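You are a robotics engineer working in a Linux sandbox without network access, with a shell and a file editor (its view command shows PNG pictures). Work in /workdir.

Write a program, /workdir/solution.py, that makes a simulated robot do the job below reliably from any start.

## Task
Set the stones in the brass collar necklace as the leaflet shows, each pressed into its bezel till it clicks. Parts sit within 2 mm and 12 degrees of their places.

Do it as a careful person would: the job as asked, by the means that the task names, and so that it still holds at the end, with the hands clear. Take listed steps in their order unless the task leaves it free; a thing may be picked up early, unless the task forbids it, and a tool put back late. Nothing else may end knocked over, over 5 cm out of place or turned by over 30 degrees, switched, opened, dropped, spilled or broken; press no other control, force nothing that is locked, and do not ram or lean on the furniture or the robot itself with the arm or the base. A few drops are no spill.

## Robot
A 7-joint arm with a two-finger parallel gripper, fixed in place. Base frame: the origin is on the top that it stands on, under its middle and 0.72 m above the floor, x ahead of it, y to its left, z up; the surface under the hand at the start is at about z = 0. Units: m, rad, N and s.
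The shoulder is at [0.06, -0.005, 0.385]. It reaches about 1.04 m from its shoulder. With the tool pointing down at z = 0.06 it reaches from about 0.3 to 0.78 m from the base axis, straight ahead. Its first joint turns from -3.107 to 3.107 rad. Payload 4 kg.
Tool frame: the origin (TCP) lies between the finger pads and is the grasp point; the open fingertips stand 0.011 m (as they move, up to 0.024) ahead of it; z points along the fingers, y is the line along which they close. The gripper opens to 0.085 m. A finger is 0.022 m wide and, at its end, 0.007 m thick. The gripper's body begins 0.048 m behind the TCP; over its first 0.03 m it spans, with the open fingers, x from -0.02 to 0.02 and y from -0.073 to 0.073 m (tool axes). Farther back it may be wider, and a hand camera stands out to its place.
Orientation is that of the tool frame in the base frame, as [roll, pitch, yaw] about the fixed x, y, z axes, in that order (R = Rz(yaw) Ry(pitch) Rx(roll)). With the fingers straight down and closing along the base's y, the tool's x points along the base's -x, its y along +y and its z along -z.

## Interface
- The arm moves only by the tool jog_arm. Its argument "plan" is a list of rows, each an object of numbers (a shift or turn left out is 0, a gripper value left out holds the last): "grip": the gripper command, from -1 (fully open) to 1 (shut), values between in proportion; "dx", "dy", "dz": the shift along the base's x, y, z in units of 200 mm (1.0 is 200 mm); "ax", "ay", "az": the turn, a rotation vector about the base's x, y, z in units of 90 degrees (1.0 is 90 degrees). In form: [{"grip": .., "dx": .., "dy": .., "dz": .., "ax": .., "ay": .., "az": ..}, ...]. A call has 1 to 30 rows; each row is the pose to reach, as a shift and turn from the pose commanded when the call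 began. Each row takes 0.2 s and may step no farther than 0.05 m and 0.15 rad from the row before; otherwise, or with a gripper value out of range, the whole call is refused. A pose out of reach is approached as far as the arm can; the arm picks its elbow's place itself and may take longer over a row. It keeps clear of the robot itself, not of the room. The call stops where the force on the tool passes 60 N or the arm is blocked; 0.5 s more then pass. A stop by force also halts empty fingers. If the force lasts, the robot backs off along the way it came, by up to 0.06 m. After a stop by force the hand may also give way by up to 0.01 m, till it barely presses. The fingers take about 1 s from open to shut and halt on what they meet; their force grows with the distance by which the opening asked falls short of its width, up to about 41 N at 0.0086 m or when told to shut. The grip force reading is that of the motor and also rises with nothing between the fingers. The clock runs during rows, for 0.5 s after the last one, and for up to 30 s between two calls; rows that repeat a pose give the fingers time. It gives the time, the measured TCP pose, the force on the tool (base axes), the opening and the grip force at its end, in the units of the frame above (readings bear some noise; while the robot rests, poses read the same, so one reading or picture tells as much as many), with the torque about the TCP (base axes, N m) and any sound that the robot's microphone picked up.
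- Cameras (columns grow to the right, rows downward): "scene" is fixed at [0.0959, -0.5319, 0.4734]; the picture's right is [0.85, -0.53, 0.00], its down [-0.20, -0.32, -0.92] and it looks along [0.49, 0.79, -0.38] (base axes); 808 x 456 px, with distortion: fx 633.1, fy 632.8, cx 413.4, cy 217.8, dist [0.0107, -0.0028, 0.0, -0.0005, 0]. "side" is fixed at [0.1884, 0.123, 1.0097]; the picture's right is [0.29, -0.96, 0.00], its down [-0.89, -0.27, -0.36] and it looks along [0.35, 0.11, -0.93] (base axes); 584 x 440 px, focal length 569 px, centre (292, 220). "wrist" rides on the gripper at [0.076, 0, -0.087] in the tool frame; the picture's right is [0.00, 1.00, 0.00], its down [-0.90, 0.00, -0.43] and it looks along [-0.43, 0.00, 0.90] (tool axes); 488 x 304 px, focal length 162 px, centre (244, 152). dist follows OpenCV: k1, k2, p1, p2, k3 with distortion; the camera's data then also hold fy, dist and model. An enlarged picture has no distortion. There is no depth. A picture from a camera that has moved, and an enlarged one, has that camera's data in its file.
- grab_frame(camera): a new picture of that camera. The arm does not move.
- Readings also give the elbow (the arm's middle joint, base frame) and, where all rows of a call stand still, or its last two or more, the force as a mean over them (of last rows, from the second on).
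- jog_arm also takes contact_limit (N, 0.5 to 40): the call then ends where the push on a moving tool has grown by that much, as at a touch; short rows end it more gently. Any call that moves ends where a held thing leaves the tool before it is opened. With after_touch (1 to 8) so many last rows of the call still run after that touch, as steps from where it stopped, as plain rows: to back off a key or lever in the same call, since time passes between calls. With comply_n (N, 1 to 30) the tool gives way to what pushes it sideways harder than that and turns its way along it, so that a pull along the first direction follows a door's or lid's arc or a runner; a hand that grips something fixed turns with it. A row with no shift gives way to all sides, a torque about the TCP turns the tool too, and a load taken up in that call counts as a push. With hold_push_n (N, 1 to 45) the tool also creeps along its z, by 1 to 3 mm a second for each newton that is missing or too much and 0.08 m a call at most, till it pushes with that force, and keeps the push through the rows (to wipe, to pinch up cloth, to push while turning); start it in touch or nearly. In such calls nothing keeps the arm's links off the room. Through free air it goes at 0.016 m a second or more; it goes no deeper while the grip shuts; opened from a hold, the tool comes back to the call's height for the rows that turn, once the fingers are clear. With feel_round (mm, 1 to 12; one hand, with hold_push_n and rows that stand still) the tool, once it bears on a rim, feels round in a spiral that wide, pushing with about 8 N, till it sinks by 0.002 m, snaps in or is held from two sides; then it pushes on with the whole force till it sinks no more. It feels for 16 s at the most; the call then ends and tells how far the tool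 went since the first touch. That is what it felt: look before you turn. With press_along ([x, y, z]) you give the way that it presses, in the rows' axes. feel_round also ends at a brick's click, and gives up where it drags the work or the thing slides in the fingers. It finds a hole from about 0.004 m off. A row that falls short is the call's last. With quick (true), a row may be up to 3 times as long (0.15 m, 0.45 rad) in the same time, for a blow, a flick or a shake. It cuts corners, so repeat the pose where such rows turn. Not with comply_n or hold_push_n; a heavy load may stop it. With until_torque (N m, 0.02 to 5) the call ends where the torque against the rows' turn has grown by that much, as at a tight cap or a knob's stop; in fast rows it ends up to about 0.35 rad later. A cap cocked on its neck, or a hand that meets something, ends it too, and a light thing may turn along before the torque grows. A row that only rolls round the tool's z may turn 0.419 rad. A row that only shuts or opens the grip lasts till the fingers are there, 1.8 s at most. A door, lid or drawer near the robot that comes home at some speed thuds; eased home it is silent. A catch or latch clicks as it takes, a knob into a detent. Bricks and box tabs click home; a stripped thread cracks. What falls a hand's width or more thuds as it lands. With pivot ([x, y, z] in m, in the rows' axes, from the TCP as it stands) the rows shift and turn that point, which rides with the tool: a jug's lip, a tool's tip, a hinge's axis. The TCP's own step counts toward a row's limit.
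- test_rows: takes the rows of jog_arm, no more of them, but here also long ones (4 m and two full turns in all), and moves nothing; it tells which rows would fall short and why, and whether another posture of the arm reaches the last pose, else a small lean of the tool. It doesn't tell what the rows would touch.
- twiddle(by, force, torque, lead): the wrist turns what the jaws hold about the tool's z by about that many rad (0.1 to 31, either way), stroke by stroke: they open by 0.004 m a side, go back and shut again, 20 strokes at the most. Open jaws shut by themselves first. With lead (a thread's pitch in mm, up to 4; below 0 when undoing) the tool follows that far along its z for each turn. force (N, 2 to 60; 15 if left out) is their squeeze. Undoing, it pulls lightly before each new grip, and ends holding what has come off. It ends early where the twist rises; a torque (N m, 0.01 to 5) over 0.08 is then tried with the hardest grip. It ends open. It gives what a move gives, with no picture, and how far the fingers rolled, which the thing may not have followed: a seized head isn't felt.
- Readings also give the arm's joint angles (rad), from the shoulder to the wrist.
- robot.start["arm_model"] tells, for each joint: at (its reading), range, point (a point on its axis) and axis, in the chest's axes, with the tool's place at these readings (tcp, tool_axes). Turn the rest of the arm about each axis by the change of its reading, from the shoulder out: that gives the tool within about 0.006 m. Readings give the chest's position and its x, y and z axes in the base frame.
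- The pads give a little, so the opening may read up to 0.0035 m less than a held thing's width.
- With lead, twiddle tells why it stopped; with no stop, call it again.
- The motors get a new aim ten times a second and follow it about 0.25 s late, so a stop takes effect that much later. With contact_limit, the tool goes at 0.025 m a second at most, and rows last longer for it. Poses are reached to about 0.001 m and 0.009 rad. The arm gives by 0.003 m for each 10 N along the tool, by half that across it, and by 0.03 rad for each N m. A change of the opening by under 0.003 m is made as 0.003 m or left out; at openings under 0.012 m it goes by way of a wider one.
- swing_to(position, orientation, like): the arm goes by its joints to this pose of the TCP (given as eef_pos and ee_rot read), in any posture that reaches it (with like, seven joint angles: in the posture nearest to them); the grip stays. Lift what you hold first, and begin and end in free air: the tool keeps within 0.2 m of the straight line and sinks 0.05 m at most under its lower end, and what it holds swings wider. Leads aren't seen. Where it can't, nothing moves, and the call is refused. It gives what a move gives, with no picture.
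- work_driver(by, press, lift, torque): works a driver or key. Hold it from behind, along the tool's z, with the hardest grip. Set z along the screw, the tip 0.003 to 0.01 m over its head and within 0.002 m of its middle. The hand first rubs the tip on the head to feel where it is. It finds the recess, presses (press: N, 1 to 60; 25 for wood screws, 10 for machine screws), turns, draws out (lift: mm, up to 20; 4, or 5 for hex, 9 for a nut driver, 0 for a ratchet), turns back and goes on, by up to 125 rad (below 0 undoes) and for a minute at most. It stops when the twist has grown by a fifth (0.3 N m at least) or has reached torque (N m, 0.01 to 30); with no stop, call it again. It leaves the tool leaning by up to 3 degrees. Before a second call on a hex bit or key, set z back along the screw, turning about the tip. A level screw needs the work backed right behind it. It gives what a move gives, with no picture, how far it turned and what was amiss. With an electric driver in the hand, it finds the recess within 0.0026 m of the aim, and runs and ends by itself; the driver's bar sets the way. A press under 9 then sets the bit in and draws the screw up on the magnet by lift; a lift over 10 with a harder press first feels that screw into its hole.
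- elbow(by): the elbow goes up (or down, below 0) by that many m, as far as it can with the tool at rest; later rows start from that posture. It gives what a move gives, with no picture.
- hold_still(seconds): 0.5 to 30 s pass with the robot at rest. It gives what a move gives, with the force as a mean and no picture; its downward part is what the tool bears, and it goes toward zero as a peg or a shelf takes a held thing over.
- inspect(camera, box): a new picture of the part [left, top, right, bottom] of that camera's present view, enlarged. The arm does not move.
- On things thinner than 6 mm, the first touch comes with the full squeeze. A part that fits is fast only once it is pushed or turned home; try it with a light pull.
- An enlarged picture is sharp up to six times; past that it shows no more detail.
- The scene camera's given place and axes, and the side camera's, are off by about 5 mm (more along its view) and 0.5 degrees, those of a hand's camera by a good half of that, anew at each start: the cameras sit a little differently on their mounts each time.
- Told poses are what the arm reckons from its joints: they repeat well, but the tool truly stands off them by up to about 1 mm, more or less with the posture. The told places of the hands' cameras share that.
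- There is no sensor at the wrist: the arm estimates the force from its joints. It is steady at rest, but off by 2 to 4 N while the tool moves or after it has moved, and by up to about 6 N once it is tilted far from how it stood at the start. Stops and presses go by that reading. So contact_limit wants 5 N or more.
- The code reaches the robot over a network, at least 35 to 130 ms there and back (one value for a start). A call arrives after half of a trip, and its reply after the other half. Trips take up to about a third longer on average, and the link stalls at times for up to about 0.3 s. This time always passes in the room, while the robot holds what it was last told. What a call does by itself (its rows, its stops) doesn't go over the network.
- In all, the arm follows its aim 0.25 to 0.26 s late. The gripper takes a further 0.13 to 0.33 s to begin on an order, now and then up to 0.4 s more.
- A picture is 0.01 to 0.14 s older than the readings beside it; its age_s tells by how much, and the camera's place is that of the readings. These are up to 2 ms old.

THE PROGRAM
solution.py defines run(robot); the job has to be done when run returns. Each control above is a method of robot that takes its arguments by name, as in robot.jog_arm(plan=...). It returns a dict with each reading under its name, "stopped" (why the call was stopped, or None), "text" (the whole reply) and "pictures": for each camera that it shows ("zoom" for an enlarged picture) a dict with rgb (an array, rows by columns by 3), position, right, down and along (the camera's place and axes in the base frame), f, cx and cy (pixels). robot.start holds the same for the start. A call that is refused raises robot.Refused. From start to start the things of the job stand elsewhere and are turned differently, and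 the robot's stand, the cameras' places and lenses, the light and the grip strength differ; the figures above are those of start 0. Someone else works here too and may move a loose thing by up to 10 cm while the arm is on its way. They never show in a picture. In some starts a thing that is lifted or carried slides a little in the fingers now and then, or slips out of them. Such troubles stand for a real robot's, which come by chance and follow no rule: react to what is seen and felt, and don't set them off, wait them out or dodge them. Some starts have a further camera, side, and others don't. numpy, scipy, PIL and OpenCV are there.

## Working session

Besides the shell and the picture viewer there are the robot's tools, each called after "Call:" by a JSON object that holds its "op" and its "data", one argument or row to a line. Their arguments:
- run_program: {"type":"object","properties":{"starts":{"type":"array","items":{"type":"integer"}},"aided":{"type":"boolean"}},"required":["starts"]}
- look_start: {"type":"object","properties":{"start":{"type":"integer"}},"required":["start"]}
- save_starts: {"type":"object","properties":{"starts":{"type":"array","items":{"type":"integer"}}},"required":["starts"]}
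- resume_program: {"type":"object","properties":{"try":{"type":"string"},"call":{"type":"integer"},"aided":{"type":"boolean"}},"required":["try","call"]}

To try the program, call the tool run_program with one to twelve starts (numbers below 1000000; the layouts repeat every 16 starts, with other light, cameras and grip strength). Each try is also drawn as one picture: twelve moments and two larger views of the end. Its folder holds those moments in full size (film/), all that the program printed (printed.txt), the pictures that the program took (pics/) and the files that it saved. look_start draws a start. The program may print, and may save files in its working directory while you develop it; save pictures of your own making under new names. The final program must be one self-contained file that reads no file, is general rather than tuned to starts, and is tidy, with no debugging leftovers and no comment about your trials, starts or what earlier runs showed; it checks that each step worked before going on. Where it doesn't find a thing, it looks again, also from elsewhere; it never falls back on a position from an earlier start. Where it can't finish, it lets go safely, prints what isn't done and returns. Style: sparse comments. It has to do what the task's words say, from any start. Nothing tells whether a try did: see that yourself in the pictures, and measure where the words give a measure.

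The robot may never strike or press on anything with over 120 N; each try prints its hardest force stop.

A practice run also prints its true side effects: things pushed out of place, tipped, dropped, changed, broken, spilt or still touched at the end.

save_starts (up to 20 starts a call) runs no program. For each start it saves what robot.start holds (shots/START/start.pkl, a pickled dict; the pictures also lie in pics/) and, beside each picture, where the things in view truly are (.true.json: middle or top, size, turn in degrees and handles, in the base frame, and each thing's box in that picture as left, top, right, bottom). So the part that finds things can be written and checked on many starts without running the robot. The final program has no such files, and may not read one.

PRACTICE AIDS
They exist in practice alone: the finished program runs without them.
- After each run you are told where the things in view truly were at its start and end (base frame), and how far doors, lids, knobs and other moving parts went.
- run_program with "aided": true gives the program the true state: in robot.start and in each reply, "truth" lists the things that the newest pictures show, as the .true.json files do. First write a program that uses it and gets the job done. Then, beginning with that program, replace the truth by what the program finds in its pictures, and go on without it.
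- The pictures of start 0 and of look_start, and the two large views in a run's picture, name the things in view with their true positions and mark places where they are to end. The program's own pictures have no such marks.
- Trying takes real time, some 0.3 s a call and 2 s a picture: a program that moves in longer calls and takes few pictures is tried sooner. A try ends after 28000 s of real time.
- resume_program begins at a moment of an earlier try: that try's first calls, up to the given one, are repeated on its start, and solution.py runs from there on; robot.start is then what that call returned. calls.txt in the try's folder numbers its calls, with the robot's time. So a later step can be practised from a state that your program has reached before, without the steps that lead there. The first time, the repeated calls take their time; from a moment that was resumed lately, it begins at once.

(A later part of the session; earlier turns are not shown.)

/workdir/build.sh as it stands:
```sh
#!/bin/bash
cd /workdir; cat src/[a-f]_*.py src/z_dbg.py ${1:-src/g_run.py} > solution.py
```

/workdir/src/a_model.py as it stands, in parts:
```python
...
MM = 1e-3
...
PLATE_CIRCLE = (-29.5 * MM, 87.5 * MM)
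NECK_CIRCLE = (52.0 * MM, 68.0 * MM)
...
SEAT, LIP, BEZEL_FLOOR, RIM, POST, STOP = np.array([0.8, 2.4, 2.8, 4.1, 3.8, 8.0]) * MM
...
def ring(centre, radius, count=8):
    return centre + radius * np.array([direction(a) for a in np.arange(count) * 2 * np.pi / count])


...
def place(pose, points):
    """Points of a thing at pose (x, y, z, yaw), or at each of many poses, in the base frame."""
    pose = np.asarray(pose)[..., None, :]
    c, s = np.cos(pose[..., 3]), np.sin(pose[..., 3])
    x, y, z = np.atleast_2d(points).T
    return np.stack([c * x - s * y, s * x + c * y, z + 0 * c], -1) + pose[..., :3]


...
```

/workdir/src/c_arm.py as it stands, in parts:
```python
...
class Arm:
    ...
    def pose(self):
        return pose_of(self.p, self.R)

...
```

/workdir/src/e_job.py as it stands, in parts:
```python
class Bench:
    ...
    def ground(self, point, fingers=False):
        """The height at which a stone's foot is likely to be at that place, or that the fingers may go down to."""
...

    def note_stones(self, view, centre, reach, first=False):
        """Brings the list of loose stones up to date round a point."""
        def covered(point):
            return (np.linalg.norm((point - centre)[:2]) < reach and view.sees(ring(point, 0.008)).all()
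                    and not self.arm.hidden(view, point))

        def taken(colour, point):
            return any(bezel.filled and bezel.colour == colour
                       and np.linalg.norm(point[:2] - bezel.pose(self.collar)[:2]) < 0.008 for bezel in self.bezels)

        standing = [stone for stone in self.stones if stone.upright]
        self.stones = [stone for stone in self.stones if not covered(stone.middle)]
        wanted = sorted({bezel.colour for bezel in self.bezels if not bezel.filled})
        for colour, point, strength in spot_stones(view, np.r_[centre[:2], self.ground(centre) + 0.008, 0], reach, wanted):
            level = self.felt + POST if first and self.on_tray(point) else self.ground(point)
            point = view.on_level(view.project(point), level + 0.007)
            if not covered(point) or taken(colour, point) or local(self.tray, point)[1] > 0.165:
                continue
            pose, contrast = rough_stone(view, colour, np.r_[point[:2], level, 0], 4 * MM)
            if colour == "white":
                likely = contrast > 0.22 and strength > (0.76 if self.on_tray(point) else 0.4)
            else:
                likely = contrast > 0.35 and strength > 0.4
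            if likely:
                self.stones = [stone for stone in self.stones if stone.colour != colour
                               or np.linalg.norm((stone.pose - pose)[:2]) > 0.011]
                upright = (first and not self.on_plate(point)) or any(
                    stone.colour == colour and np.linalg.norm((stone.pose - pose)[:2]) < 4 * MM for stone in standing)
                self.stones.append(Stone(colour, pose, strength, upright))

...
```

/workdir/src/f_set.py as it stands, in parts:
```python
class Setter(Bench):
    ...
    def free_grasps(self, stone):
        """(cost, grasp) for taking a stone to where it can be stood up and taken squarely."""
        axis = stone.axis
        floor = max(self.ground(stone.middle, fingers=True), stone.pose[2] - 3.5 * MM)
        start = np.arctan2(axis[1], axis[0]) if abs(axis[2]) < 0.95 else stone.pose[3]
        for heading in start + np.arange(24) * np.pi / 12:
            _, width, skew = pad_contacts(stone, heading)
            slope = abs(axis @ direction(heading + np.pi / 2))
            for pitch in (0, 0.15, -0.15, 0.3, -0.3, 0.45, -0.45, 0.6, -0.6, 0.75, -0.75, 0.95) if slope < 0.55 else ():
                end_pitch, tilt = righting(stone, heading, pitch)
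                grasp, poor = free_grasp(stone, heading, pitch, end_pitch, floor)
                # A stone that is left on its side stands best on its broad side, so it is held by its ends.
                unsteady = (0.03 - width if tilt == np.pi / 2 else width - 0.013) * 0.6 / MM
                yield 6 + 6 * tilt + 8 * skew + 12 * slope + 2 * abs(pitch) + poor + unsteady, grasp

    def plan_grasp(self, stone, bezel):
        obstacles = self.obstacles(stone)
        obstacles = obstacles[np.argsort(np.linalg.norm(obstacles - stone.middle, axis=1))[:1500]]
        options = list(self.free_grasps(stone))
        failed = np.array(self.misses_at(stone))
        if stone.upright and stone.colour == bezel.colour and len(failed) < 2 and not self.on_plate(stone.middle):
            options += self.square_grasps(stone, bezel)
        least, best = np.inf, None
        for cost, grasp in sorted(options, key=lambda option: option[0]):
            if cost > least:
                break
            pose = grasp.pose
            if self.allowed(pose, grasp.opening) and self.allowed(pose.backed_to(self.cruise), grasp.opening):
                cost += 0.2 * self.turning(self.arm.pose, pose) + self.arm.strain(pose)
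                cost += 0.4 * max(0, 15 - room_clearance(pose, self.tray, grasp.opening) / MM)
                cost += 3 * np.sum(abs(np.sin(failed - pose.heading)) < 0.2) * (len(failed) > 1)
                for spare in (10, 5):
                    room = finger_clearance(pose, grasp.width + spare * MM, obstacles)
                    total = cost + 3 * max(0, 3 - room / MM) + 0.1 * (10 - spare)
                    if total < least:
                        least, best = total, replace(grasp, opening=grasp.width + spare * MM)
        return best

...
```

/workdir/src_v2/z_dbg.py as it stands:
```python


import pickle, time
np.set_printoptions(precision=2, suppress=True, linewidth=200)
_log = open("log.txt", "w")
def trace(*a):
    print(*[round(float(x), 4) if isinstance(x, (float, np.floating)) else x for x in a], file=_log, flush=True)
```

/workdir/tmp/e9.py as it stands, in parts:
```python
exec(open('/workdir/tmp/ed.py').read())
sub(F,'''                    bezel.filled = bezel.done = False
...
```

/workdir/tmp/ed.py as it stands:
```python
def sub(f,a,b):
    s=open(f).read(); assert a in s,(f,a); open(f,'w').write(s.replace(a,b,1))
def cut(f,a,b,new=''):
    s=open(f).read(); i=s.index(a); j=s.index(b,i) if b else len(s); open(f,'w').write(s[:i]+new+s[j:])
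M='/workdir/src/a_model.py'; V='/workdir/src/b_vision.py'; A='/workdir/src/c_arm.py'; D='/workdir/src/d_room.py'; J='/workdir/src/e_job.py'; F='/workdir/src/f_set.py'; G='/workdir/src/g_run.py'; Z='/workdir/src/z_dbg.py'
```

Call:
{"op": "run_program", "data": {
  "starts": [22,23,24,25],
  "aided": true
}}

```text
start 22: the program ran to its end; ended at 2205 s after 1660 calls; force stops 0; side effects: none; picture: runs/029_start22/film.png
truly, at the start (base frame, m): red round stone middle [0.51, 0.238, 0.034], turned -135.0 degrees; white round stone middle [0.347, -0.009, 0.034], turned -135.0 degrees; red round stone middle [0.266, -0.006, 0.034], turned -135.0 degrees; white round stone middle [0.634, 0.192, 0.034], turned -135.0 degrees; red round stone middle [0.591, 0.235, 0.034], turned -135.0 degrees; white round stone middle [0.588, 0.316, 0.034], turned -135.0 degrees; red round stone middle [0.351, -0.091, 0.034], turned -135.0 degrees; teal oval stone middle [0.227, -0.045, 0.034], turned -135.0 degrees; blue square stone middle [0.308, -0.048, 0.034], turned -135.0 degrees; teal oval stone middle [0.549, 0.277, 0.034], turned -135.0 degrees; blue square stone middle [0.672, 0.231, 0.034], turned -135.0 degrees; teal oval stone middle [0.63, 0.274, 0.034], turned -135.0 degrees; orange drop stone middle [0.305, 0.033, 0.034], turned -135.0 degrees; green drop stone middle [0.552, 0.196, 0.034], turned -135.0 degrees; orange drop stone middle [0.269, -0.087, 0.034], turned -135.0 degrees; brass collar middle [0.48, 0.063, 0.027], turned -135.0 degrees
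truly, at the end (base frame, m): red round stone middle [0.53, 0.107, 0.031], turned 22.0 degrees; white round stone middle [0.46, 0.084, 0.031], turned -48.0 degrees; red round stone middle [0.437, 0.013, 0.031], turned -163.0 degrees; white round stone middle [0.505, 0.107, 0.031], turned 134.0 degrees; red round stone middle [0.48, 0.099, 0.031], turned -128.0 degrees; white round stone middle [0.437, 0.038, 0.031], turned -40.0 degrees; red round stone middle [0.445, 0.063, 0.031], turned -168.0 degrees; teal oval stone middle [0.407, 0.043, 0.031], turned -135.0 degrees; blue square stone middle [0.418, 0.076, 0.031], turned 135.0 degrees; teal oval stone middle [0.5, 0.136, 0.031], turned -135.0 degrees; blue square stone middle [0.467, 0.125, 0.031], turned -45.0 degrees; teal oval stone middle [0.438, 0.105, 0.031], turned -135.0 degrees; orange drop stone middle [0.443, 0.15, 0.031], turned -135.0 degrees; green drop stone middle [0.415, 0.128, 0.031], turned -135.0 degrees; orange drop stone middle [0.393, 0.1, 0.031], turned -135.0 degrees; brass collar middle [0.481, 0.062, 0.027], turned -135.0 degrees
15 done

start 23: the program ran to its end; ended at 2398 s after 1792 calls; force stops 0; side effects: none; picture: runs/029_start23/film.png
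truly, at the start (base frame, m): red round stone middle [0.545, 0.344, 0.034], turned -135.0 degrees; white round stone middle [0.383, 0.097, 0.034], turned -135.0 degrees; red round stone middle [0.301, 0.1, 0.034], turned -135.0 degrees; white round stone middle [0.669, 0.298, 0.034], turned -135.0 degrees; red round stone middle [0.627, 0.341, 0.034], turned -135.0 degrees; white round stone middle [0.623, 0.422, 0.034], turned -135.0 degrees; red round stone middle [0.386, 0.015, 0.034], turned -135.0 degrees; teal oval stone middle [0.262, 0.061, 0.034], turned -135.0 degrees; blue square stone middle [0.344, 0.058, 0.034], turned -135.0 degrees; teal oval stone middle [0.584, 0.383, 0.034], turned -135.0 degrees; blue square stone middle [0.708, 0.337, 0.034], turned -135.0 degrees; teal oval stone middle [0.665, 0.38, 0.034], turned -135.0 degrees; orange drop stone middle [0.34, 0.139, 0.034], turned -135.0 degrees; green drop stone middle [0.588, 0.302, 0.034], turned -135.0 degrees; orange drop stone middle [0.305, 0.019, 0.034], turned -135.0 degrees; brass collar middle [0.516, 0.169, 0.027], turned -135.0 degrees
truly, at the end (base frame, m): red round stone middle [0.565, 0.215, 0.031], turned 105.0 degrees; white round stone middle [0.495, 0.191, 0.031], turned 114.0 degrees; red round stone middle [0.472, 0.121, 0.031], turned -120.0 degrees; white round stone middle [0.54, 0.215, 0.031], turned -106.0 degrees; red round stone middle [0.515, 0.207, 0.031], turned -123.0 degrees; white round stone middle [0.472, 0.146, 0.031], turned 127.0 degrees; red round stone middle [0.48, 0.171, 0.031], turned -43.0 degrees; teal oval stone middle [0.442, 0.151, 0.031], turned -135.0 degrees; blue square stone middle [0.502, 0.233, 0.031], turned -135.0 degrees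; teal oval stone middle [0.535, 0.244, 0.031], turned -135.0 degrees; blue square stone middle [0.453, 0.184, 0.031], turned -135.0 degrees; teal oval stone middle [0.473, 0.213, 0.031], turned -134.0 degrees; orange drop stone middle [0.478, 0.258, 0.031], turned -135.0 degrees; green drop stone middle [0.45, 0.236, 0.031], turned -134.0 degrees; orange drop stone middle [0.428, 0.208, 0.031], turned -135.0 degrees; brass collar middle [0.516, 0.17, 0.027], turned -135.0 degrees
15 done

start 24: the program ran to its end; ended at 2746 s after 1902 calls; force stops 0; side effects: none; picture: runs/029_start24/film.png
truly, at the start (base frame, m): red round stone middle [0.142, 0.529, 0.034], turned -90.0 degrees; white round stone middle [0.202, 0.239, 0.034], turned -90.0 degrees; red round stone middle [0.142, 0.184, 0.034], turned -90.0 degrees; white round stone middle [0.262, 0.584, 0.034], turned -90.0 degrees; red round stone middle [0.202, 0.584, 0.034], turned -90.0 degrees; white round stone middle [0.142, 0.639, 0.034], turned -90.0 degrees; red round stone middle [0.262, 0.184, 0.034], turned -90.0 degrees; teal oval stone middle [0.142, 0.129, 0.034], turned -90.0 degrees; blue square stone middle [0.202, 0.184, 0.034], turned -90.0 degrees; teal oval stone middle [0.142, 0.584, 0.034], turned -90.0 degrees; blue square stone middle [0.262, 0.639, 0.034], turned -90.0 degrees; teal oval stone middle [0.202, 0.639, 0.034], turned -90.0 degrees; orange drop stone middle [0.142, 0.239, 0.034], turned -90.0 degrees; green drop stone middle [0.202, 0.529, 0.034], turned -90.0 degrees; orange drop stone middle [0.202, 0.129, 0.034], turned -90.0 degrees; brass collar middle [0.245, 0.384, 0.027], turned -90.0 degrees
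truly, at the end (base frame, m): red round stone middle [0.25, 0.451, 0.031], turned -101.0 degrees; white round stone middle [0.231, 0.433, 0.031], turned -61.0 degrees; red round stone middle [0.248, 0.318, 0.031], turned 24.0 degrees; white round stone middle [0.23, 0.337, 0.031], turned 39.0 degrees; red round stone middle [0.219, 0.41, 0.031], turned -81.0 degrees; white round stone middle [0.215, 0.385, 0.031], turned -75.0 degrees; red round stone middle [0.219, 0.36, 0.031], turned -5.0 degrees; teal oval stone middle [0.206, 0.319, 0.031], turned 89.0 degrees; blue square stone middle [0.19, 0.351, 0.031], turned -91.0 degrees; teal oval stone middle [0.207, 0.451, 0.031], turned -91.0 degrees; blue square stone middle [0.191, 0.42, 0.031], turned 179.0 degrees; teal oval stone middle [0.185, 0.385, 0.031], turned 91.0 degrees; orange drop stone middle [0.157, 0.421, 0.031], turned -89.0 degrees; green drop stone middle [0.152, 0.386, 0.031], turned -91.0 degrees; orange drop stone middle [0.156, 0.351, 0.031], turned -91.0 degrees; brass collar middle [0.245, 0.385, 0.027], turned -91.0 degrees
15 done

start 25: the program ran to its end; ended at 2490 s after 1810 calls; force stops 0; side effects: none; picture: runs/029_start25/film.png
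truly, at the start (base frame, m): red round stone middle [0.545, 0.344, 0.034], turned -135.0 degrees; white round stone middle [0.383, 0.097, 0.034], turned -135.0 degrees; red round stone middle [0.301, 0.1, 0.034], turned -135.0 degrees; white round stone middle [0.669, 0.298, 0.034], turned -135.0 degrees; red round stone middle [0.626, 0.341, 0.034], turned -135.0 degrees; white round stone middle [0.623, 0.422, 0.034], turned -135.0 degrees; red round stone middle [0.386, 0.016, 0.034], turned -135.0 degrees; teal oval stone middle [0.262, 0.062, 0.034], turned -135.0 degrees; blue square stone middle [0.344, 0.058, 0.034], turned -135.0 degrees; teal oval stone middle [0.584, 0.383, 0.034], turned -135.0 degrees; blue square stone middle [0.708, 0.337, 0.034], turned -135.0 degrees; teal oval stone middle [0.665, 0.38, 0.034], turned -135.0 degrees; orange drop stone middle [0.34, 0.139, 0.034], turned -135.0 degrees; green drop stone middle [0.588, 0.302, 0.034], turned -135.0 degrees; orange drop stone middle [0.305, 0.019, 0.034], turned -135.0 degrees; brass collar middle [0.516, 0.169, 0.027], turned -135.0 degrees
truly, at the end (base frame, m): red round stone middle [0.473, 0.12, 0.031], turned -2.0 degrees; white round stone middle [0.495, 0.19, 0.031], turned -14.0 degrees; red round stone middle [0.48, 0.17, 0.031], turned -161.0 degrees; white round stone middle [0.54, 0.214, 0.031], turned 39.0 degrees; red round stone middle [0.566, 0.214, 0.031], turned -149.0 degrees; white round stone middle [0.473, 0.145, 0.031], turned 86.0 degrees; red round stone middle [0.516, 0.206, 0.031], turned 151.0 degrees; teal oval stone middle [0.443, 0.15, 0.031], turned -135.0 degrees; blue square stone middle [0.454, 0.183, 0.031], turned 135.0 degrees; teal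 oval stone middle [0.536, 0.243, 0.031], turned -136.0 degrees; blue square stone middle [0.502, 0.232, 0.031], turned -135.0 degrees; teal oval stone middle [0.474, 0.212, 0.031], turned 44.0 degrees; orange drop stone middle [0.478, 0.257, 0.031], turned -135.0 degrees; green drop stone middle [0.451, 0.235, 0.031], turned -135.0 degrees; orange drop stone middle [0.429, 0.207, 0.031], turned -135.0 degrees; brass collar middle [0.517, 0.169, 0.027], turned -135.0 degrees
15 done
```

```bash
cd /workdir; python3 tmp/story.py runs/029_start2? | cut -c1-600
```

```text
===== runs/029_start22
60 red [-66.2 4.2]: | G DROP(-96,-39) s4 | ex179/180 g(-0.6>1.0) pd | ex90/90 g(-0.1>1.0) pd | ex0/0 G OK
232 white [-48.1 -13.9]: | G DROP(-126,3) s1 | ex0/0 G OK
304 red [-25.3 -25.5]: | G DROP(-131,-39) s1 | ex0/0 g(-0.1>-0.1) pd | G OK
394 white [ 0. -29.5]: | G DROP(87,-39) s1 | ex90/90 g(-0.1>1.0) pd | ex0/0 G OK
510 red [ 25.3 -25.5]: | G DROP(30,-24) s1 | ex5/90p g(0.1>0.1) pd | ex92/90 g(-0.1>1.0) pd | ex0/0 G OK
672 white [ 48.1 -13.9]: | G DROP(-105,-59) s1 | ex180/180 g(-0.6>1.0) pd | ex90/90 g(-0.1>1.0) pd | ex0/0 G OK
838 red [66.2 4.2]: | g(-0.3>-0.3) pd | G DROP(69,1) s1 | ex6/25p g(-0.6>-0.6) pd | ex0/0 G OK
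982 teal [-65.7 -38.1]: | G DROP(-95,-55) s1 | ex12/0 g(0.6>0.6) miss pd | ex0/0 G top OK
1112 blue [-34.5 -53.9]: | G DROP(-202,2) s1 | ex9/180 | ex180/180 g(-0.6>1.0) pd | ex92/90 g(-0.3>1.0) pd | ex0/0 G OK
1308 teal [ 0. -59.5]: | G DROP(3,-60) s1 | ex4/10p g(0.0>0.0) pd | ex0/0 G OK
1426 blue [ 34.5 -53.9]: | g(-0.3>-0.3) pd | G DROP(35,-59) s1 | ex0/0p g(0.0>0.0) pd | ex0/0 G OK
1558 teal [ 65.7 -38.1]: | g(-0.5>-0.5) pd | G DROP(68,-34) s1 | ex6/8p g(0.9>0.9) pd | ex0/0 G miss OK s4
1740 orange [-35. -88.]: | ex0/0 g(-0.3>-0.3) pd | G DROP(-31,-86) s1 | ex164/19p g(0.8>-0.5) w18.5/21 pd | ex91/90 g(-0.5>1.0) w18.7/20 pd | ex0/0 G OK
1958 green [ 0. -92.2]: | G DROP(-49,-77) s1 | ex0/0 G OK
2032 orange [ 35. -88.]: | g(-0.3>-0.3) pd | G DROP(32,-82) s1 | ex7/10p g(0.1>0.1) pd | ex0/0 G OK
===== runs/029_start23
62 red [-66.2 4.2]: | G DROP(-66,1) s1 | ex13/131p g(-0.1>-0.4) pd | ex130/131 g(-0.8>1.0) w21.3/14 pd LOST s1 | ex90/90p g(-0.1>1.0) pd | ex2/0 G OK
264 white [-48.1 -13.9]: | G DROP(-131,7) s1 | ex164/164 g(-0.5>0.9) pd | ex89/90 g(-0.1>1.0) pd | ex5/0 G OK
429 red [-25.3 -25.5]: | G DROP(-27,-27) s1 | ex11/27p g(0.0>0.0) pd | ex2/0 G OK
538 white [ 0. -29.5]: | G DROP(105,-36) s1 | ex131/131 g(-0.8>1.0) w5.2/14 LOST s1 | ex128/131 g(-0.6>1.0) pd | ex4/0 G OK
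686 red [ 25.3 -25.5]: | G DROP(149,4) s1 | ex166/164 g(-0.5>0.9) pd | ex86/90 g(-0.1>1.0) pd | ex3/0 G OK
841 white [ 48.1 -13.9]: | G DROP(-106,-59) s1 | ex164/164 g(-0.8>1.0) w7.3/15 LOST s1 | ex166/164 g(0.8>-0.7) w13.5/15 pd | ex89/90 g(-0.1>1.0) pd | ex4/0 G OK
1031 red [66.2 4.2]: | g(-0.1>-0.1) pd | G DROP(60,7) s1 | ex90/90p g(-0.3>1.0) pd | ex3/0 G OK
1185 teal [-65.7 -38.1]: | ex0/0 G DROP(-89,-53) s1 | ex7/0 G OK
1289 blue [-34.5 -53.9]: | g(0.1>0.1) pd | G DROP(-42,-55) s3 | ex90/90p g(0.3>-0.8) miss miss desc miss | ex90/90p g(0.3>-0.8) miss miss desc miss | ex90/90p g(0.5>-0.8) TF LOST s1 | ex14/169 g(0.0>0.2) pd | ex179/180 g(-0.6>1.0) w6.8/20 LOST s1 | ex178/180 g(-0.6>1.0) pd | ex93/90 g(-0.3>1.0) pd | G OK
1665 teal [ 0. -59.5]: | G DROP(-149,-53) s1 | ex0/0 G OK
1750 blue [ 34.5 -53.9]: | ex2/0 G DROP(12,14) s1 | ex0/0 G OK
1844 teal [ 65.7 -38.1]: | g(0.5>0.5) pd | G DROP(19,19) s1 | ex1/0 G OK
1944 orange [-35. -88.]: | G DROP(-35,-88) s1 | ex85/86p g(-0.1>1.0) pd | ex1/0 G OK
2068 green [ 0. -92.2]: | G DROP(-66,-72) s1 | ex170/170 g(-0.5>1.0) pd | ex90/90 g(-0.1>1.0) w21.3/24 miss pd | ex4/0 G OK
2245 orange [ 35. -88.]: | g(-0.3>-0.3) pd | G DROP(37,-79) s1 | ex8/11p g(-0.5>-0.5) pd | ex1/0 G OK
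===== runs/029_start24
65 red [-66.2 4.2]: | G DROP(-67,6) s1 | ex4/0p g(0.0>0.0) pd | ex4/0 G OK
187 white [-48.1 -13.9]: | G DROP(-49,-14) s4 | ex92/90 g(0.0>1.0) miss miss desc miss | G OK
299 red [-25.3 -25.5]: | G DROP(-135,-36) s1 | ex166/164 g(-0.5>0.9) pd | ex90/90 g(-0.1>1.0) pd | ex4/0 G OK
474 white [ 0. -29.5]: | G DROP(-105,-63) s1 | ex130/131 g(-0.6>1.0) w8.0/14 LOST s1 | ex92/90 g(-0.1>1.0) pd | ex5/0 G OK
633 red [ 25.3 -25.5]: | G DROP(57,-15) s1 | ex0/0p g(0.0>0.0) pd | ex0/0 G OK
748 white [ 48.1 -13.9]: | ex90/90 g(0.0>1.0) miss miss desc miss | ex93/90 g(0.0>1.0) miss miss desc miss | ex89/90 g(-0.3>1.0) miss miss desc miss | ex90/90 g(0.0>1.0) miss miss miss pd LOST s1 | ex5/0 G DROP(56,-8) s2 | ex24/31p g(0.0>-0.4) pd | ex3/0 G OK
1079 red [66.2 4.2]: | g(0.6>0.6) pd | G DROP(16,18) s1 | ex2/0 G OK
1201 teal [-65.7 -38.1]: | G DROP(-64,-34) s1 | ex6/0p g(-0.1>-0.1) pd | ex0/0 G OK
1315 blue [-34.5 -53.9]: | G DROP(-96,-31) s1 | ex179/180 g(-0.6>1.0) pd | ex90/90 g(-0.3>1.0) pd | ex0/0 G TF LOST s1 | ex170!/0 nog | gone s1 | ex1/0 G OK
1569 teal [ 0. -59.5]: | G DROP(-2,-59) s1 | ex11/166p g(0.0>0.0) pd | ex179/180 g(-0.6>1.0) pd | ex90/90 g(-0.3>1.0) pd | ex0/0 G OK
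1798 blue [ 34.5 -53.9]: | g(-0.3>-0.3) pd | G DROP(10,-6) s1 | ex0/0 G OK
1904 teal [ 65.7 -38.1]: | g(-0.6>-0.6) pd | G DROP(65,-35) s1 | ex6/13p g(-0.8>-0.8) pd | ex1/0 G OK
2060 orange [-35. -88.]: | g(-0.6>-0.6) pd | G DROP(-32,-67) s1 | ex157/156p g(-0.5>0.9) w28.0/26 LOST s1 | ex164/162p TF TF TF | ex164/162p g(-0.6>0.9) pd | ex90/90 g(-0.1>1.0) w30.4/24 pd | ex0/0 G OK
2340 green [ 0. -92.2]: | G DROP(-100,-60) s1 | ex1/0 G OK
2416 orange [ 35. -88.]: | g(-0.5>-0.5) pd | G DROP(35,-78) s1 | ex169/167 g(0.6>-0.8) pd | ex89/90 g(-0.1>1.0) s1 | ex180/180 g(-0.6>1.0) pd | ex91/90 g(-0.1>1.0) pd | ex1/0 G OK
===== runs/029_start25
62 red [-66.2 4.2]: | G DROP(-88,-36) s1 | ex86/90 g(0.1>-0.8) desc | G OK
155 white [-48.1 -13.9]: | G DROP(-174,4) s1 | ex91/90 g(-0.1>1.0) pd | ex1/0 G OK
283 red [-25.3 -25.5]: | G DROP(35,-19) s5 | ex89/90 g(-0.1>1.0) miss miss miss pd miss | ex0/0 G OK
424 white [ 0. -29.5]: | G DROP(7,-29) s2 | ex90/90p g(0.5>-0.8) w14.0/16 pd | ex1/0 G OK
550 red [ 25.3 -25.5]: | g(-0.1>-0.1) pd | G DROP(28,-34) s1 | ex145/131p g(0.0>1.0) pd | ex94/90 g(-0.1>1.0) pd | ex1/0 G OK
746 white [ 48.1 -13.9]: | G DROP(-193,-90) s1 | ex88/90 g(-0.1>1.0) desc | ex88/90 g(0.0>1.0) desc | ex89/90 g(0.0>1.0) miss miss desc miss | ex91/90 g(0.0>1.0) pd | ex2/0 G OK
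993 red [66.2 4.2]: | ex91/90 g(0.3>-0.8) pd | ex2/0 G DROP(41,15) s1 | ex3/0 G OK
1127 teal [-65.7 -38.1]: | ex1/0 G DROP(-203,-75) s1 | ex1/0 G OK
1226 blue [-34.5 -53.9]: | g(-0.1>-0.1) pd | G DROP(-31,-57) s1 | ex11/18p g(0.0>0.0) pd | ex1/0 G OK
1358 teal [ 0. -59.5]: | ex12/13 g(0.0>-0.2) pd | ex0/0 G DROP(-1,-65) s1 | ex149/148p g(-0.6>0.5) pd | ex88/90 g(-0.3>1.0) pd | ex1/0 G OK
1588 blue [ 34.5 -53.9]: | G DROP(35,-54) s1 | ex6/180p g(-0.3>-0.3) w16.8/19 pd | ex179/180 g(-0.6>1.0) pd | ex92/90 g(-0.3>1.0) pd | ex1/0 G OK
1806 teal [ 65.7 -38.1]: | g(-0.5>-0.5) pd | G DROP(14,26) s1 | ex1/0 G OK
1932 orange [-35. -88.]: | G DROP(119,-97) s1 | ex1/0 G OK
2011 green [ 0. -92.2]: | G DROP(-1,-92) s1 | ex170/13p g(-0.8>1.0) pd | ex171/170 g(-0.5>1.0) pd | ex88/90 g(-0.1>1.0) pd | ex1/0 G OK
2224 orange [ 35. -88.]: | g(-0.3>-0.3) pd | ex1/0 G DROP(34,-84) s1 | ex171/170 g(-0.8>1.0) pd | gone s1 | ex90/90 g(-0.1>1.0) pd | ex179/0 g(-0.6>1.0) w6.4/26 LOST s1 | ex1/0 G OK
```

```bash
cd /workdir; cat > tmp/seg.sh <<'EOF'
#!/bin/bash
# seg.sh run time nlines
grep -v "joints\|elbow\|route\|leans" runs/$1/log.txt | awk -v t="$2" -v N="$3" '$2=="PICK" && $1>=t{f=1} f{print; n++} n>N{exit}' | cut -c1-190
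EOF
chmod +x tmp/seg.sh; tmp/seg.sh 029_start24 748 62; echo; tmp/seg.sh 029_start25 760 32; echo; tmp/seg.sh 029_start23 1330 28; grep -n -B3 -A1 "TRAVEL FAILED" runs/029_start24/log.txt | cut -c1-220 | tail -32
```

```text
748 PICK white [ 48.1 -13.9] attempt 0
  top [ 15.46 102.18   0.  ] -175.7 edges 0.7679 False
  examined 4 cost -0.0671 tilt 89.6828 level 0.0 edges 1.0 at [ 14.3  102.55   0.  ]
  TRUE tilt 90 z [-0.1 13.9] off [-0.43  1.25] plate False
  slant [ 0.01 -0.   -0.03] z -0.0254 miss 0.0109 yaw 0.0 edges 1.0 con 0.5669
  grasp twist 21 pitch 0 0.97 opening 0.024 direct False foot [-11.56   0.    24.42]
    missed by [0.59 0.29 3.25] [-1.2 -1.9  7.3]
    missed by [1.69 0.19 2.75] [-1.3 -4.2 12.8]
  descent stopped [1.69 0.19 2.75] [-1.3, -4.3, 12.9]
    missed by [-2.21 -0.51 -5.9 ] [-0.3 -1.4 -0.7]
789 PICK white [ 48.1 -13.9] attempt 1
  top [ 15.33 102.3    0.  ] 152.7 edges 0.7679 False
  examined 4 cost 0.1605 tilt 92.8302 level 0.0 edges 1.0 at [ 14.19 102.66   0.  ]
  TRUE tilt 90 z [-0.1 13.9] off [-0.32  1.36] plate False
  slant [-0.1   0.03 -0.05] z -0.0537 miss 0.0994 yaw 0.0 edges 1.0 con 0.5942
  grasp twist 21 pitch 0 0.97 opening 0.024 direct False foot [-11.28   0.    24.82]
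    missed by [0.45 0.11 2.68] [-2.2 -2.1  6.8]
    missed by [ 1.35 -0.09  2.28] [-1.4 -3.2 12.5]
  descent stopped [ 1.35 -0.09  2.28] [-1.5, -3.1, 12.5]
    missed by [-2.05 -0.19 -5.4 ] [-0.7 -2.3 -1.1]
831 PICK white [ 48.1 -13.9] attempt 2
  top [ 15.25 102.25   0.  ] 177.7 edges 0.7679 False
  examined 4 cost -0.0452 tilt 89.0894 level 0.0 edges 1.0 at [ 14.1  102.66   0.  ]
  TRUE tilt 90 z [-0.1 13.9] off [-0.31  1.45] plate False
  slant [ 0.17  0.04 -0.14] z -0.1439 miss 0.1749 yaw 0.0 edges 0.9821 con 0.496
  grasp twist 41 pitch -0.3 0.97 opening 0.0211 direct False foot [-9.99  0.   26.71]
    missed by [1.2  1.08 3.05] [ 0.4 -1.   6.4]
    missed by [1.   0.88 2.95] [ 1.4 -0.6 10.7]
  descent stopped [1.   0.98 2.95] [1.5, -0.4, 10.8]
    missed by [-2.27 -1.83 -5.6 ] [-0.1 -0.5 -0.1]
870 PICK white [ 48.1 -13.9] attempt 3
  top [ 15.4  102.33   0.  ] 158.8 edges 0.7679 False
  examined 4 cost 0.0528 tilt 89.5468 level 0.0 edges 1.0 at [ 14.22 102.71   0.  ]
  TRUE tilt 90 z [-0.1 13.9] off [-0.26  1.33] plate False
  slant [-0.12  0.07  0.62] z 0.6237 miss 0.1514 yaw 0.0 edges 1.0 con 0.5228
  grasp twist 6 pitch 0 0.97 opening 0.0255 direct False foot [-11.28   0.    24.82]
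    missed by [0.07 0.38 2.17] [-1.6 -3.2  6.7]
    missed by [ 0.77 -0.02  2.37] [-0.9 -3.6 10.1]
  closed 14.4 of 15.4753 foot [-12.7   -0.    27.62] F 18.9
    missed by [-3.63  0.58 -5.6 ] [-0.4 -2.  -0.1]
  put down [-0.69  1.89 -1.79] [-0.7, -1.5, 1.0] stopped in row 6: the held thing left the tool; the commanded pose is now the measured one
  LOST 0.006 [-13.55  23.94  24.3 ] stopped in row 6: the held thing left the tool; the commanded pose is now the measured one
  search white [-0.01  0.02]
      > out of reach, approached as far as the arm can: row 1
931 PICK white [ 48.1 -13.9] attempt 4
  top [ 2.35 38.64  0.  ] 90.1 edges 1.0 False
      > out of reach, approached as far as the arm can: row 1
  examined 4 cost 0.197 tilt 5.0372 level 0.0 edges 1.0 at [ 2.35 38.64  0.  ]
  TRUE tilt 0 z [-0.1 11.9] off [-0.32  1.28] plate False
  slant [0.09 0.11 0.36] z 0.3594 miss 0.1483 yaw 0.0 edges 1.0 con 0.6108
  grasp twist 80 pitch 0.0 0.0 opening 0.024 direct True foot [ 0.   0.  28.2]
  closed 13.6 of 13.97 foot [-0.01  0.   27.82] F 32.6
  held [-0.33 -0.14  0.  ] 0.0 edges 0.8393
  INJECTED DROP at [56.38 -8.09 46.  ] -0.0732
  LOST 0.0 [56.49 -8.17 45.8 ] None
  search white [ 0.06 -0.01]
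  search white (0, -0.045, 0.75)
      > out of reach, approached as far as the arm can: row 1
979 PICK white [ 48.1 -13.9] attempt 5
  top [ 59.29 -10.53   2.4 ] 90.1 edges 0.8393 False
  examined 4 cost 0.2431 tilt 24.0917 level 1.7855 edges 1.0 at [ 59.56 -11.29   1.79]
  TRUE tilt 31 z [-0.1 19.9] off [-0.33  1.14] plate True
  slant [ 0.42 -0.22 -0.57] z 1.2116 miss 0.1871 yaw 0.0 edges 1.0 con 0.3313

770 PICK white [ 48.1 -13.9] attempt 1
  top [-238.46  -40.84    0.  ] 135.1 edges 0.7143 False
  examined 4 cost 0.1198 tilt 88.4981 level 0.0 edges 0.9821 at [-239.44  -40.97    0.  ]
  TRUE tilt 90 z [-1.4 14.6] off [-0.03 -0.08] plate False
  slant [ 0.12  0.04 -0.23] z -0.2336 miss 0.1324 yaw 0.0 edges 0.875 con 0.4971
  grasp twist 70 pitch -0.15 0.97 opening 0.024 direct False foot [-11.48   0.    24.52]
  descent stopped [ 4.24  2.87 11.8 ] [-0.8, -0.6, 1.7]
806 PICK white [ 48.1 -13.9] attempt 2
  top [-238.69  -39.78    0.  ] -115.3 edges 0.75 False
  examined 4 cost 0.1516 tilt 88.4808 level 0.0 edges 1.0 at [-239.46  -40.88    0.  ]
  TRUE tilt 90 z [-1.4 14.6] off [ 0.05 -0.14] plate False
  slant [-0.3  -0.08 -0.18] z -0.184 miss 0.3092 yaw 0.0 edges 0.8571 con 0.5279
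  grasp twist 72 pitch 0 0.97 opening 0.024 direct False foot [-11.56   0.    24.42]
  descent stopped [ 4.63  1.21 11.89] [-1.2, 0.8, 2.7]
843 PICK white [ 48.1 -13.9] attempt 3
  top [-238.68  -39.69    0.  ] -116.7 edges 0.75 False
  examined 4 cost 0.0831 tilt 88.7967 level 0.0 edges 1.0 at [-239.42  -40.8     0.  ]
  TRUE tilt 90 z [-1.4 14.6] off [ 0.08 -0.22] plate False
  slant [-0.21  0.07  0.26] z 0.2562 miss 0.2242 yaw 0.0 edges 0.7857 con 0.5171
  grasp twist 43 pitch 0 0.97 opening 0.0261 direct False foot [-11.51   0.    24.48]
    missed by [ 4.79 -2.33  3.03] [ 3.6 -2.   5. ]
    missed by [ 3.59 -2.53  3.03] [ 7.9 -3.4  5.8]
  descent stopped [ 3.49 -2.63  2.93] [8.1, -3.8, 6.3]
    missed by [-8.81  4.57 -7.2 ] [-0.4  0.8 -0.6]
886 PICK white [ 48.1 -13.9] attempt 4
  top [-240.6   -38.75    0.  ] -110.8 edges 0.75 False
  examined 4 cost -0.0194 tilt 90.9926 level 0.0 edges 1.0 at [-241.24  -39.85    0.  ]
  TRUE tilt 90 z [-0.4 14.6] off [ 1.04 -0.61] plate False
  slant [-0.04  0.   -0.25] z -0.2519 miss 0.0418 yaw 0.0 edges 0.9643 con 0.6072
  grasp twist 58 pitch 0 0.97 opening 0.0255 direct False foot [-11.4    0.    24.65]
  closed 14.8 of 15.4746 foot [-11.76  -0.    25.06] F 18.8
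  put down [ 0.08  0.38 -1.26] [-0.9, 1.5, 1.8] stopped in row 6: the force on the tool changed by as much as was asked; the commanded pose now lies on the row's line, as far along as the to
931 PICK white [ 48.1 -13.9] attempt 5

1343 PICK blue [-34.5 -53.9] attempt 2
  top [-42.37 -31.88   2.4 ] -152.1 edges 0.625 False
      > out of reach, approached as far as the arm can: row 1
  examined 4 cost 0.7317 tilt 90.0 level 1.7758 edges 1.0 at [-39.96 -30.86   1.78]
  TRUE tilt 90 z [ 1.7 17.7] off [-0.42  0.2 ] plate True
  slant [ 0.48 -0.28  8.99] z 10.768 miss 0.5865 yaw 7.8686 edges 0.75 con 0.4196
  grasp twist 52 pitch 0.3 -0.75 opening 0.021 direct False foot [ 7.54  0.   28.33]
    missed by [-0.23 -1.94  3.31] [-0.3 -3.2  9.1]
    missed by [ 2.17 -2.54  3.01] [-0.7 -7.5 14.8]
  descent stopped [ 2.17 -2.44  3.01] [-0.7, -7.5, 14.8]
    missed by [-2.89  3.91 -6.2 ] [ 1.2 -0.3  0.5]
1378 PICK blue [-34.5 -53.9] attempt 3
  top [-42.33 -31.39   2.4 ] -156.8 edges 0.6071 False
  examined 4 cost 0.8813 tilt 90.1754 level 1.7504 edges 1.0 at [-39.91 -30.38   1.75]
  TRUE tilt 90 z [ 1.7 17.7] off [-0.12 -0.18] plate True
  slant [-0.06  0.21 10.64] z 12.3866 miss 0.1169 yaw 0.5882 edges 0.75 con 0.4089
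  grasp twist 52 pitch 0.3 -0.75 opening 0.021 direct False foot [ 7.54  0.   28.33]
    missed by [ 1.7  -1.67  3.4 ] [-1.2 -2.4  7.4]
    missed by [ 2.   -1.67  2.9 ] [-0.7 -5.4 14.3]
  descent stopped [ 2.   -1.67  2.9 ] [-0.8, -5.4, 14.2]
    missed by [-3.14  3.36 -6.9 ] [-0.4  1.4  0.8]
1414 PICK blue [-34.5 -53.9] attempt 4
  top [-42.56 -30.74   2.4 ] -158.4 edges 0.6071 False
  examined 4 cost 0.79 tilt 90.0 level 1.7675 edges 1.0 at [-40.05 -29.82   1.77]
  TRUE tilt 90 z [ 1.7 17.7] off [ 0.37 -0.48] plate True
  slant [-0.25  0.2   1.43] z 3.1979 miss 0.3068 yaw -0.7028 edges 1.0 con 0.5527
  grasp twist 37 pitch 0.45 -0.75 opening 0.0274 direct False foot [ 5.71  0.   30.04]
  closed 16.9 of 17.3747 foot [ 5.02 -0.   30.88] F 17.4
  TRAVEL FAILED stopped in row 8: the held thing left the tool; the commande [0.53 0.19 0.08] [0.55 0.17 0.06] -0.75 [0.305, 1.063, -0.34, 1.346, 0.534, 1.077, 0.312]
717-      > out of reach, approached as far as the arm can: row 1
718-    elbow [ 1.2   0.83  0.34  1.92 -0.54  0.49 -1.49] [0.02 0.81 0.2 ]
719-    joints [ 1.55  0.81  0.15  1.95 -0.27  0.41 -1.19] twist -1.4406 pitch 0.0 bend 0.3965 r 0.4236 elbow off 0.0268
720:  TRAVEL FAILED stopped in row 11: the held thing left the tool; the command [0.11 0.42 0.08] [0.12 0.42 0.08] 0.0 [1.546, 0.805, 0.152, 1.946, -0.267, 0.41, -1.192]
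721-  LOST 0.0 [ -35.15 -129.29   53.4 ] stopped in row 11: the held thing left the tool; the commanded pose is now the measured one
--
1054-  TRUE tilt 162 z [-2.1 18.9] off [0.12 1.05] plate True
1055-      > out of reach, approached as far as the arm can: row 13 (row 13: the arm would meet the robot's body; short by 0.003 m and 0.087 rad)
1056-    joints [ 1.9   1.06 -0.11  1.99  1.27  0.98 -3.06] twist -1.862 pitch 0.95 bend 0.2617 r 0.3944 elbow off -0.0479
1057:  TRAVEL FAILED None [0.13 0.39 0.08] [0.14 0.39 0.07] 0.95 [1.904, 1.058, -0.108, 1.988, 1.272, 0.979, -3.061]
1058-      > out of reach, approached as far as the arm can: row 1 (row 1: the arm would meet the robot's body; short by 0.002 m and 0.087 rad)
1059-    joints [ 1.9   1.06 -0.11  1.99  1.27  0.98 -3.06] twist -1.862 pitch 0.95 bend 0.2617 r 0.3944 elbow off -0.0488
1060:  TRAVEL FAILED None [0.13 0.39 0.08] [0.14 0.39 0.07] 0.95 [1.902, 1.058, -0.108, 1.988, 1.272, 0.979, -3.061]
1061-    joints [ 1.3   0.47 -1.03  1.58  0.41  1.33 -1.39] twist -0.991 pitch 0.0 bend 1.253 r 0.42 elbow off -0.1228
--
1064-    swing refused 0.9
1065-      > out of reach, approached as far as the arm can: row 12 (row 12: the arm would meet the robot's body; short by 0.037 m and 0.122 rad)
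1066-    joints [ 1.91  0.99 -0.2   2.05  1.32  1.05 -3.05] twist -1.862 pitch 0.95 bend 0.2617 r 0.3944 elbow off -0.0456
1067:  TRAVEL FAILED None [0.11 0.39 0.11] [0.14 0.39 0.07] 0.95 [1.908, 0.995, -0.204, 2.047, 1.318, 1.051, -3.054]
1068-2178 PICK orange [-35. -88.] attempt 4
```

```bash
cd /workdir/tmp; cat > e10.py <<'EOF'
exec(open('/workdir/tmp/ed.py').read())
sub(J,'''    def note_stones(''','''    def collar_edges(self):
        """The neck ring and the plate's outer edge."""
        neck = ring(np.array([0, NECK_CIRCLE[0], POST]), NECK_CIRCLE[1] - 1 * MM, 100)
        plate = ring(np.array([0, PLATE_CIRCLE[0], LIP]), PLATE_CIRCLE[1], 100)
        return place(self.collar, np.vstack([neck, plate[plate[:, 1] < 0.03]]))

    def note_stones(''')
sub(F,'''        floor = max(self.ground(stone.middle, fingers=True), stone.pose[2] - 3.5 * MM)
''','''        lowest = max(self.ground(stone.middle, fingers=True), stone.pose[2] - 3.5 * MM)
        floors = {lowest, max(lowest, min(self.felt, stone.pose[2]) + RIM + 0.3 * MM)}
''')
sub(F,'''            for pitch in (0, 0.15, -0.15, 0.3, -0.3, 0.45, -0.45, 0.6, -0.6, 0.75, -0.75, 0.95) if slope < 0.55 else ():
''','''            if slope > 0.55:
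                continue
            for floor, pitch in product(floors, (0, 0.15, -0.15, 0.3, -0.3, 0.45, -0.45, 0.6, -0.6, 0.75, -0.75, 0.95)):
''')
sub(F,'''        obstacles = self.obstacles(stone)
        obstacles = obstacles[np.argsort''','''        obstacles = np.vstack([self.obstacles(stone), self.collar_edges()])
        obstacles = obstacles[np.argsort''')
EOF
python3 e10.py; cd ..; ./build.sh; python3 -c "import solution"
```

```text
(no output)
```

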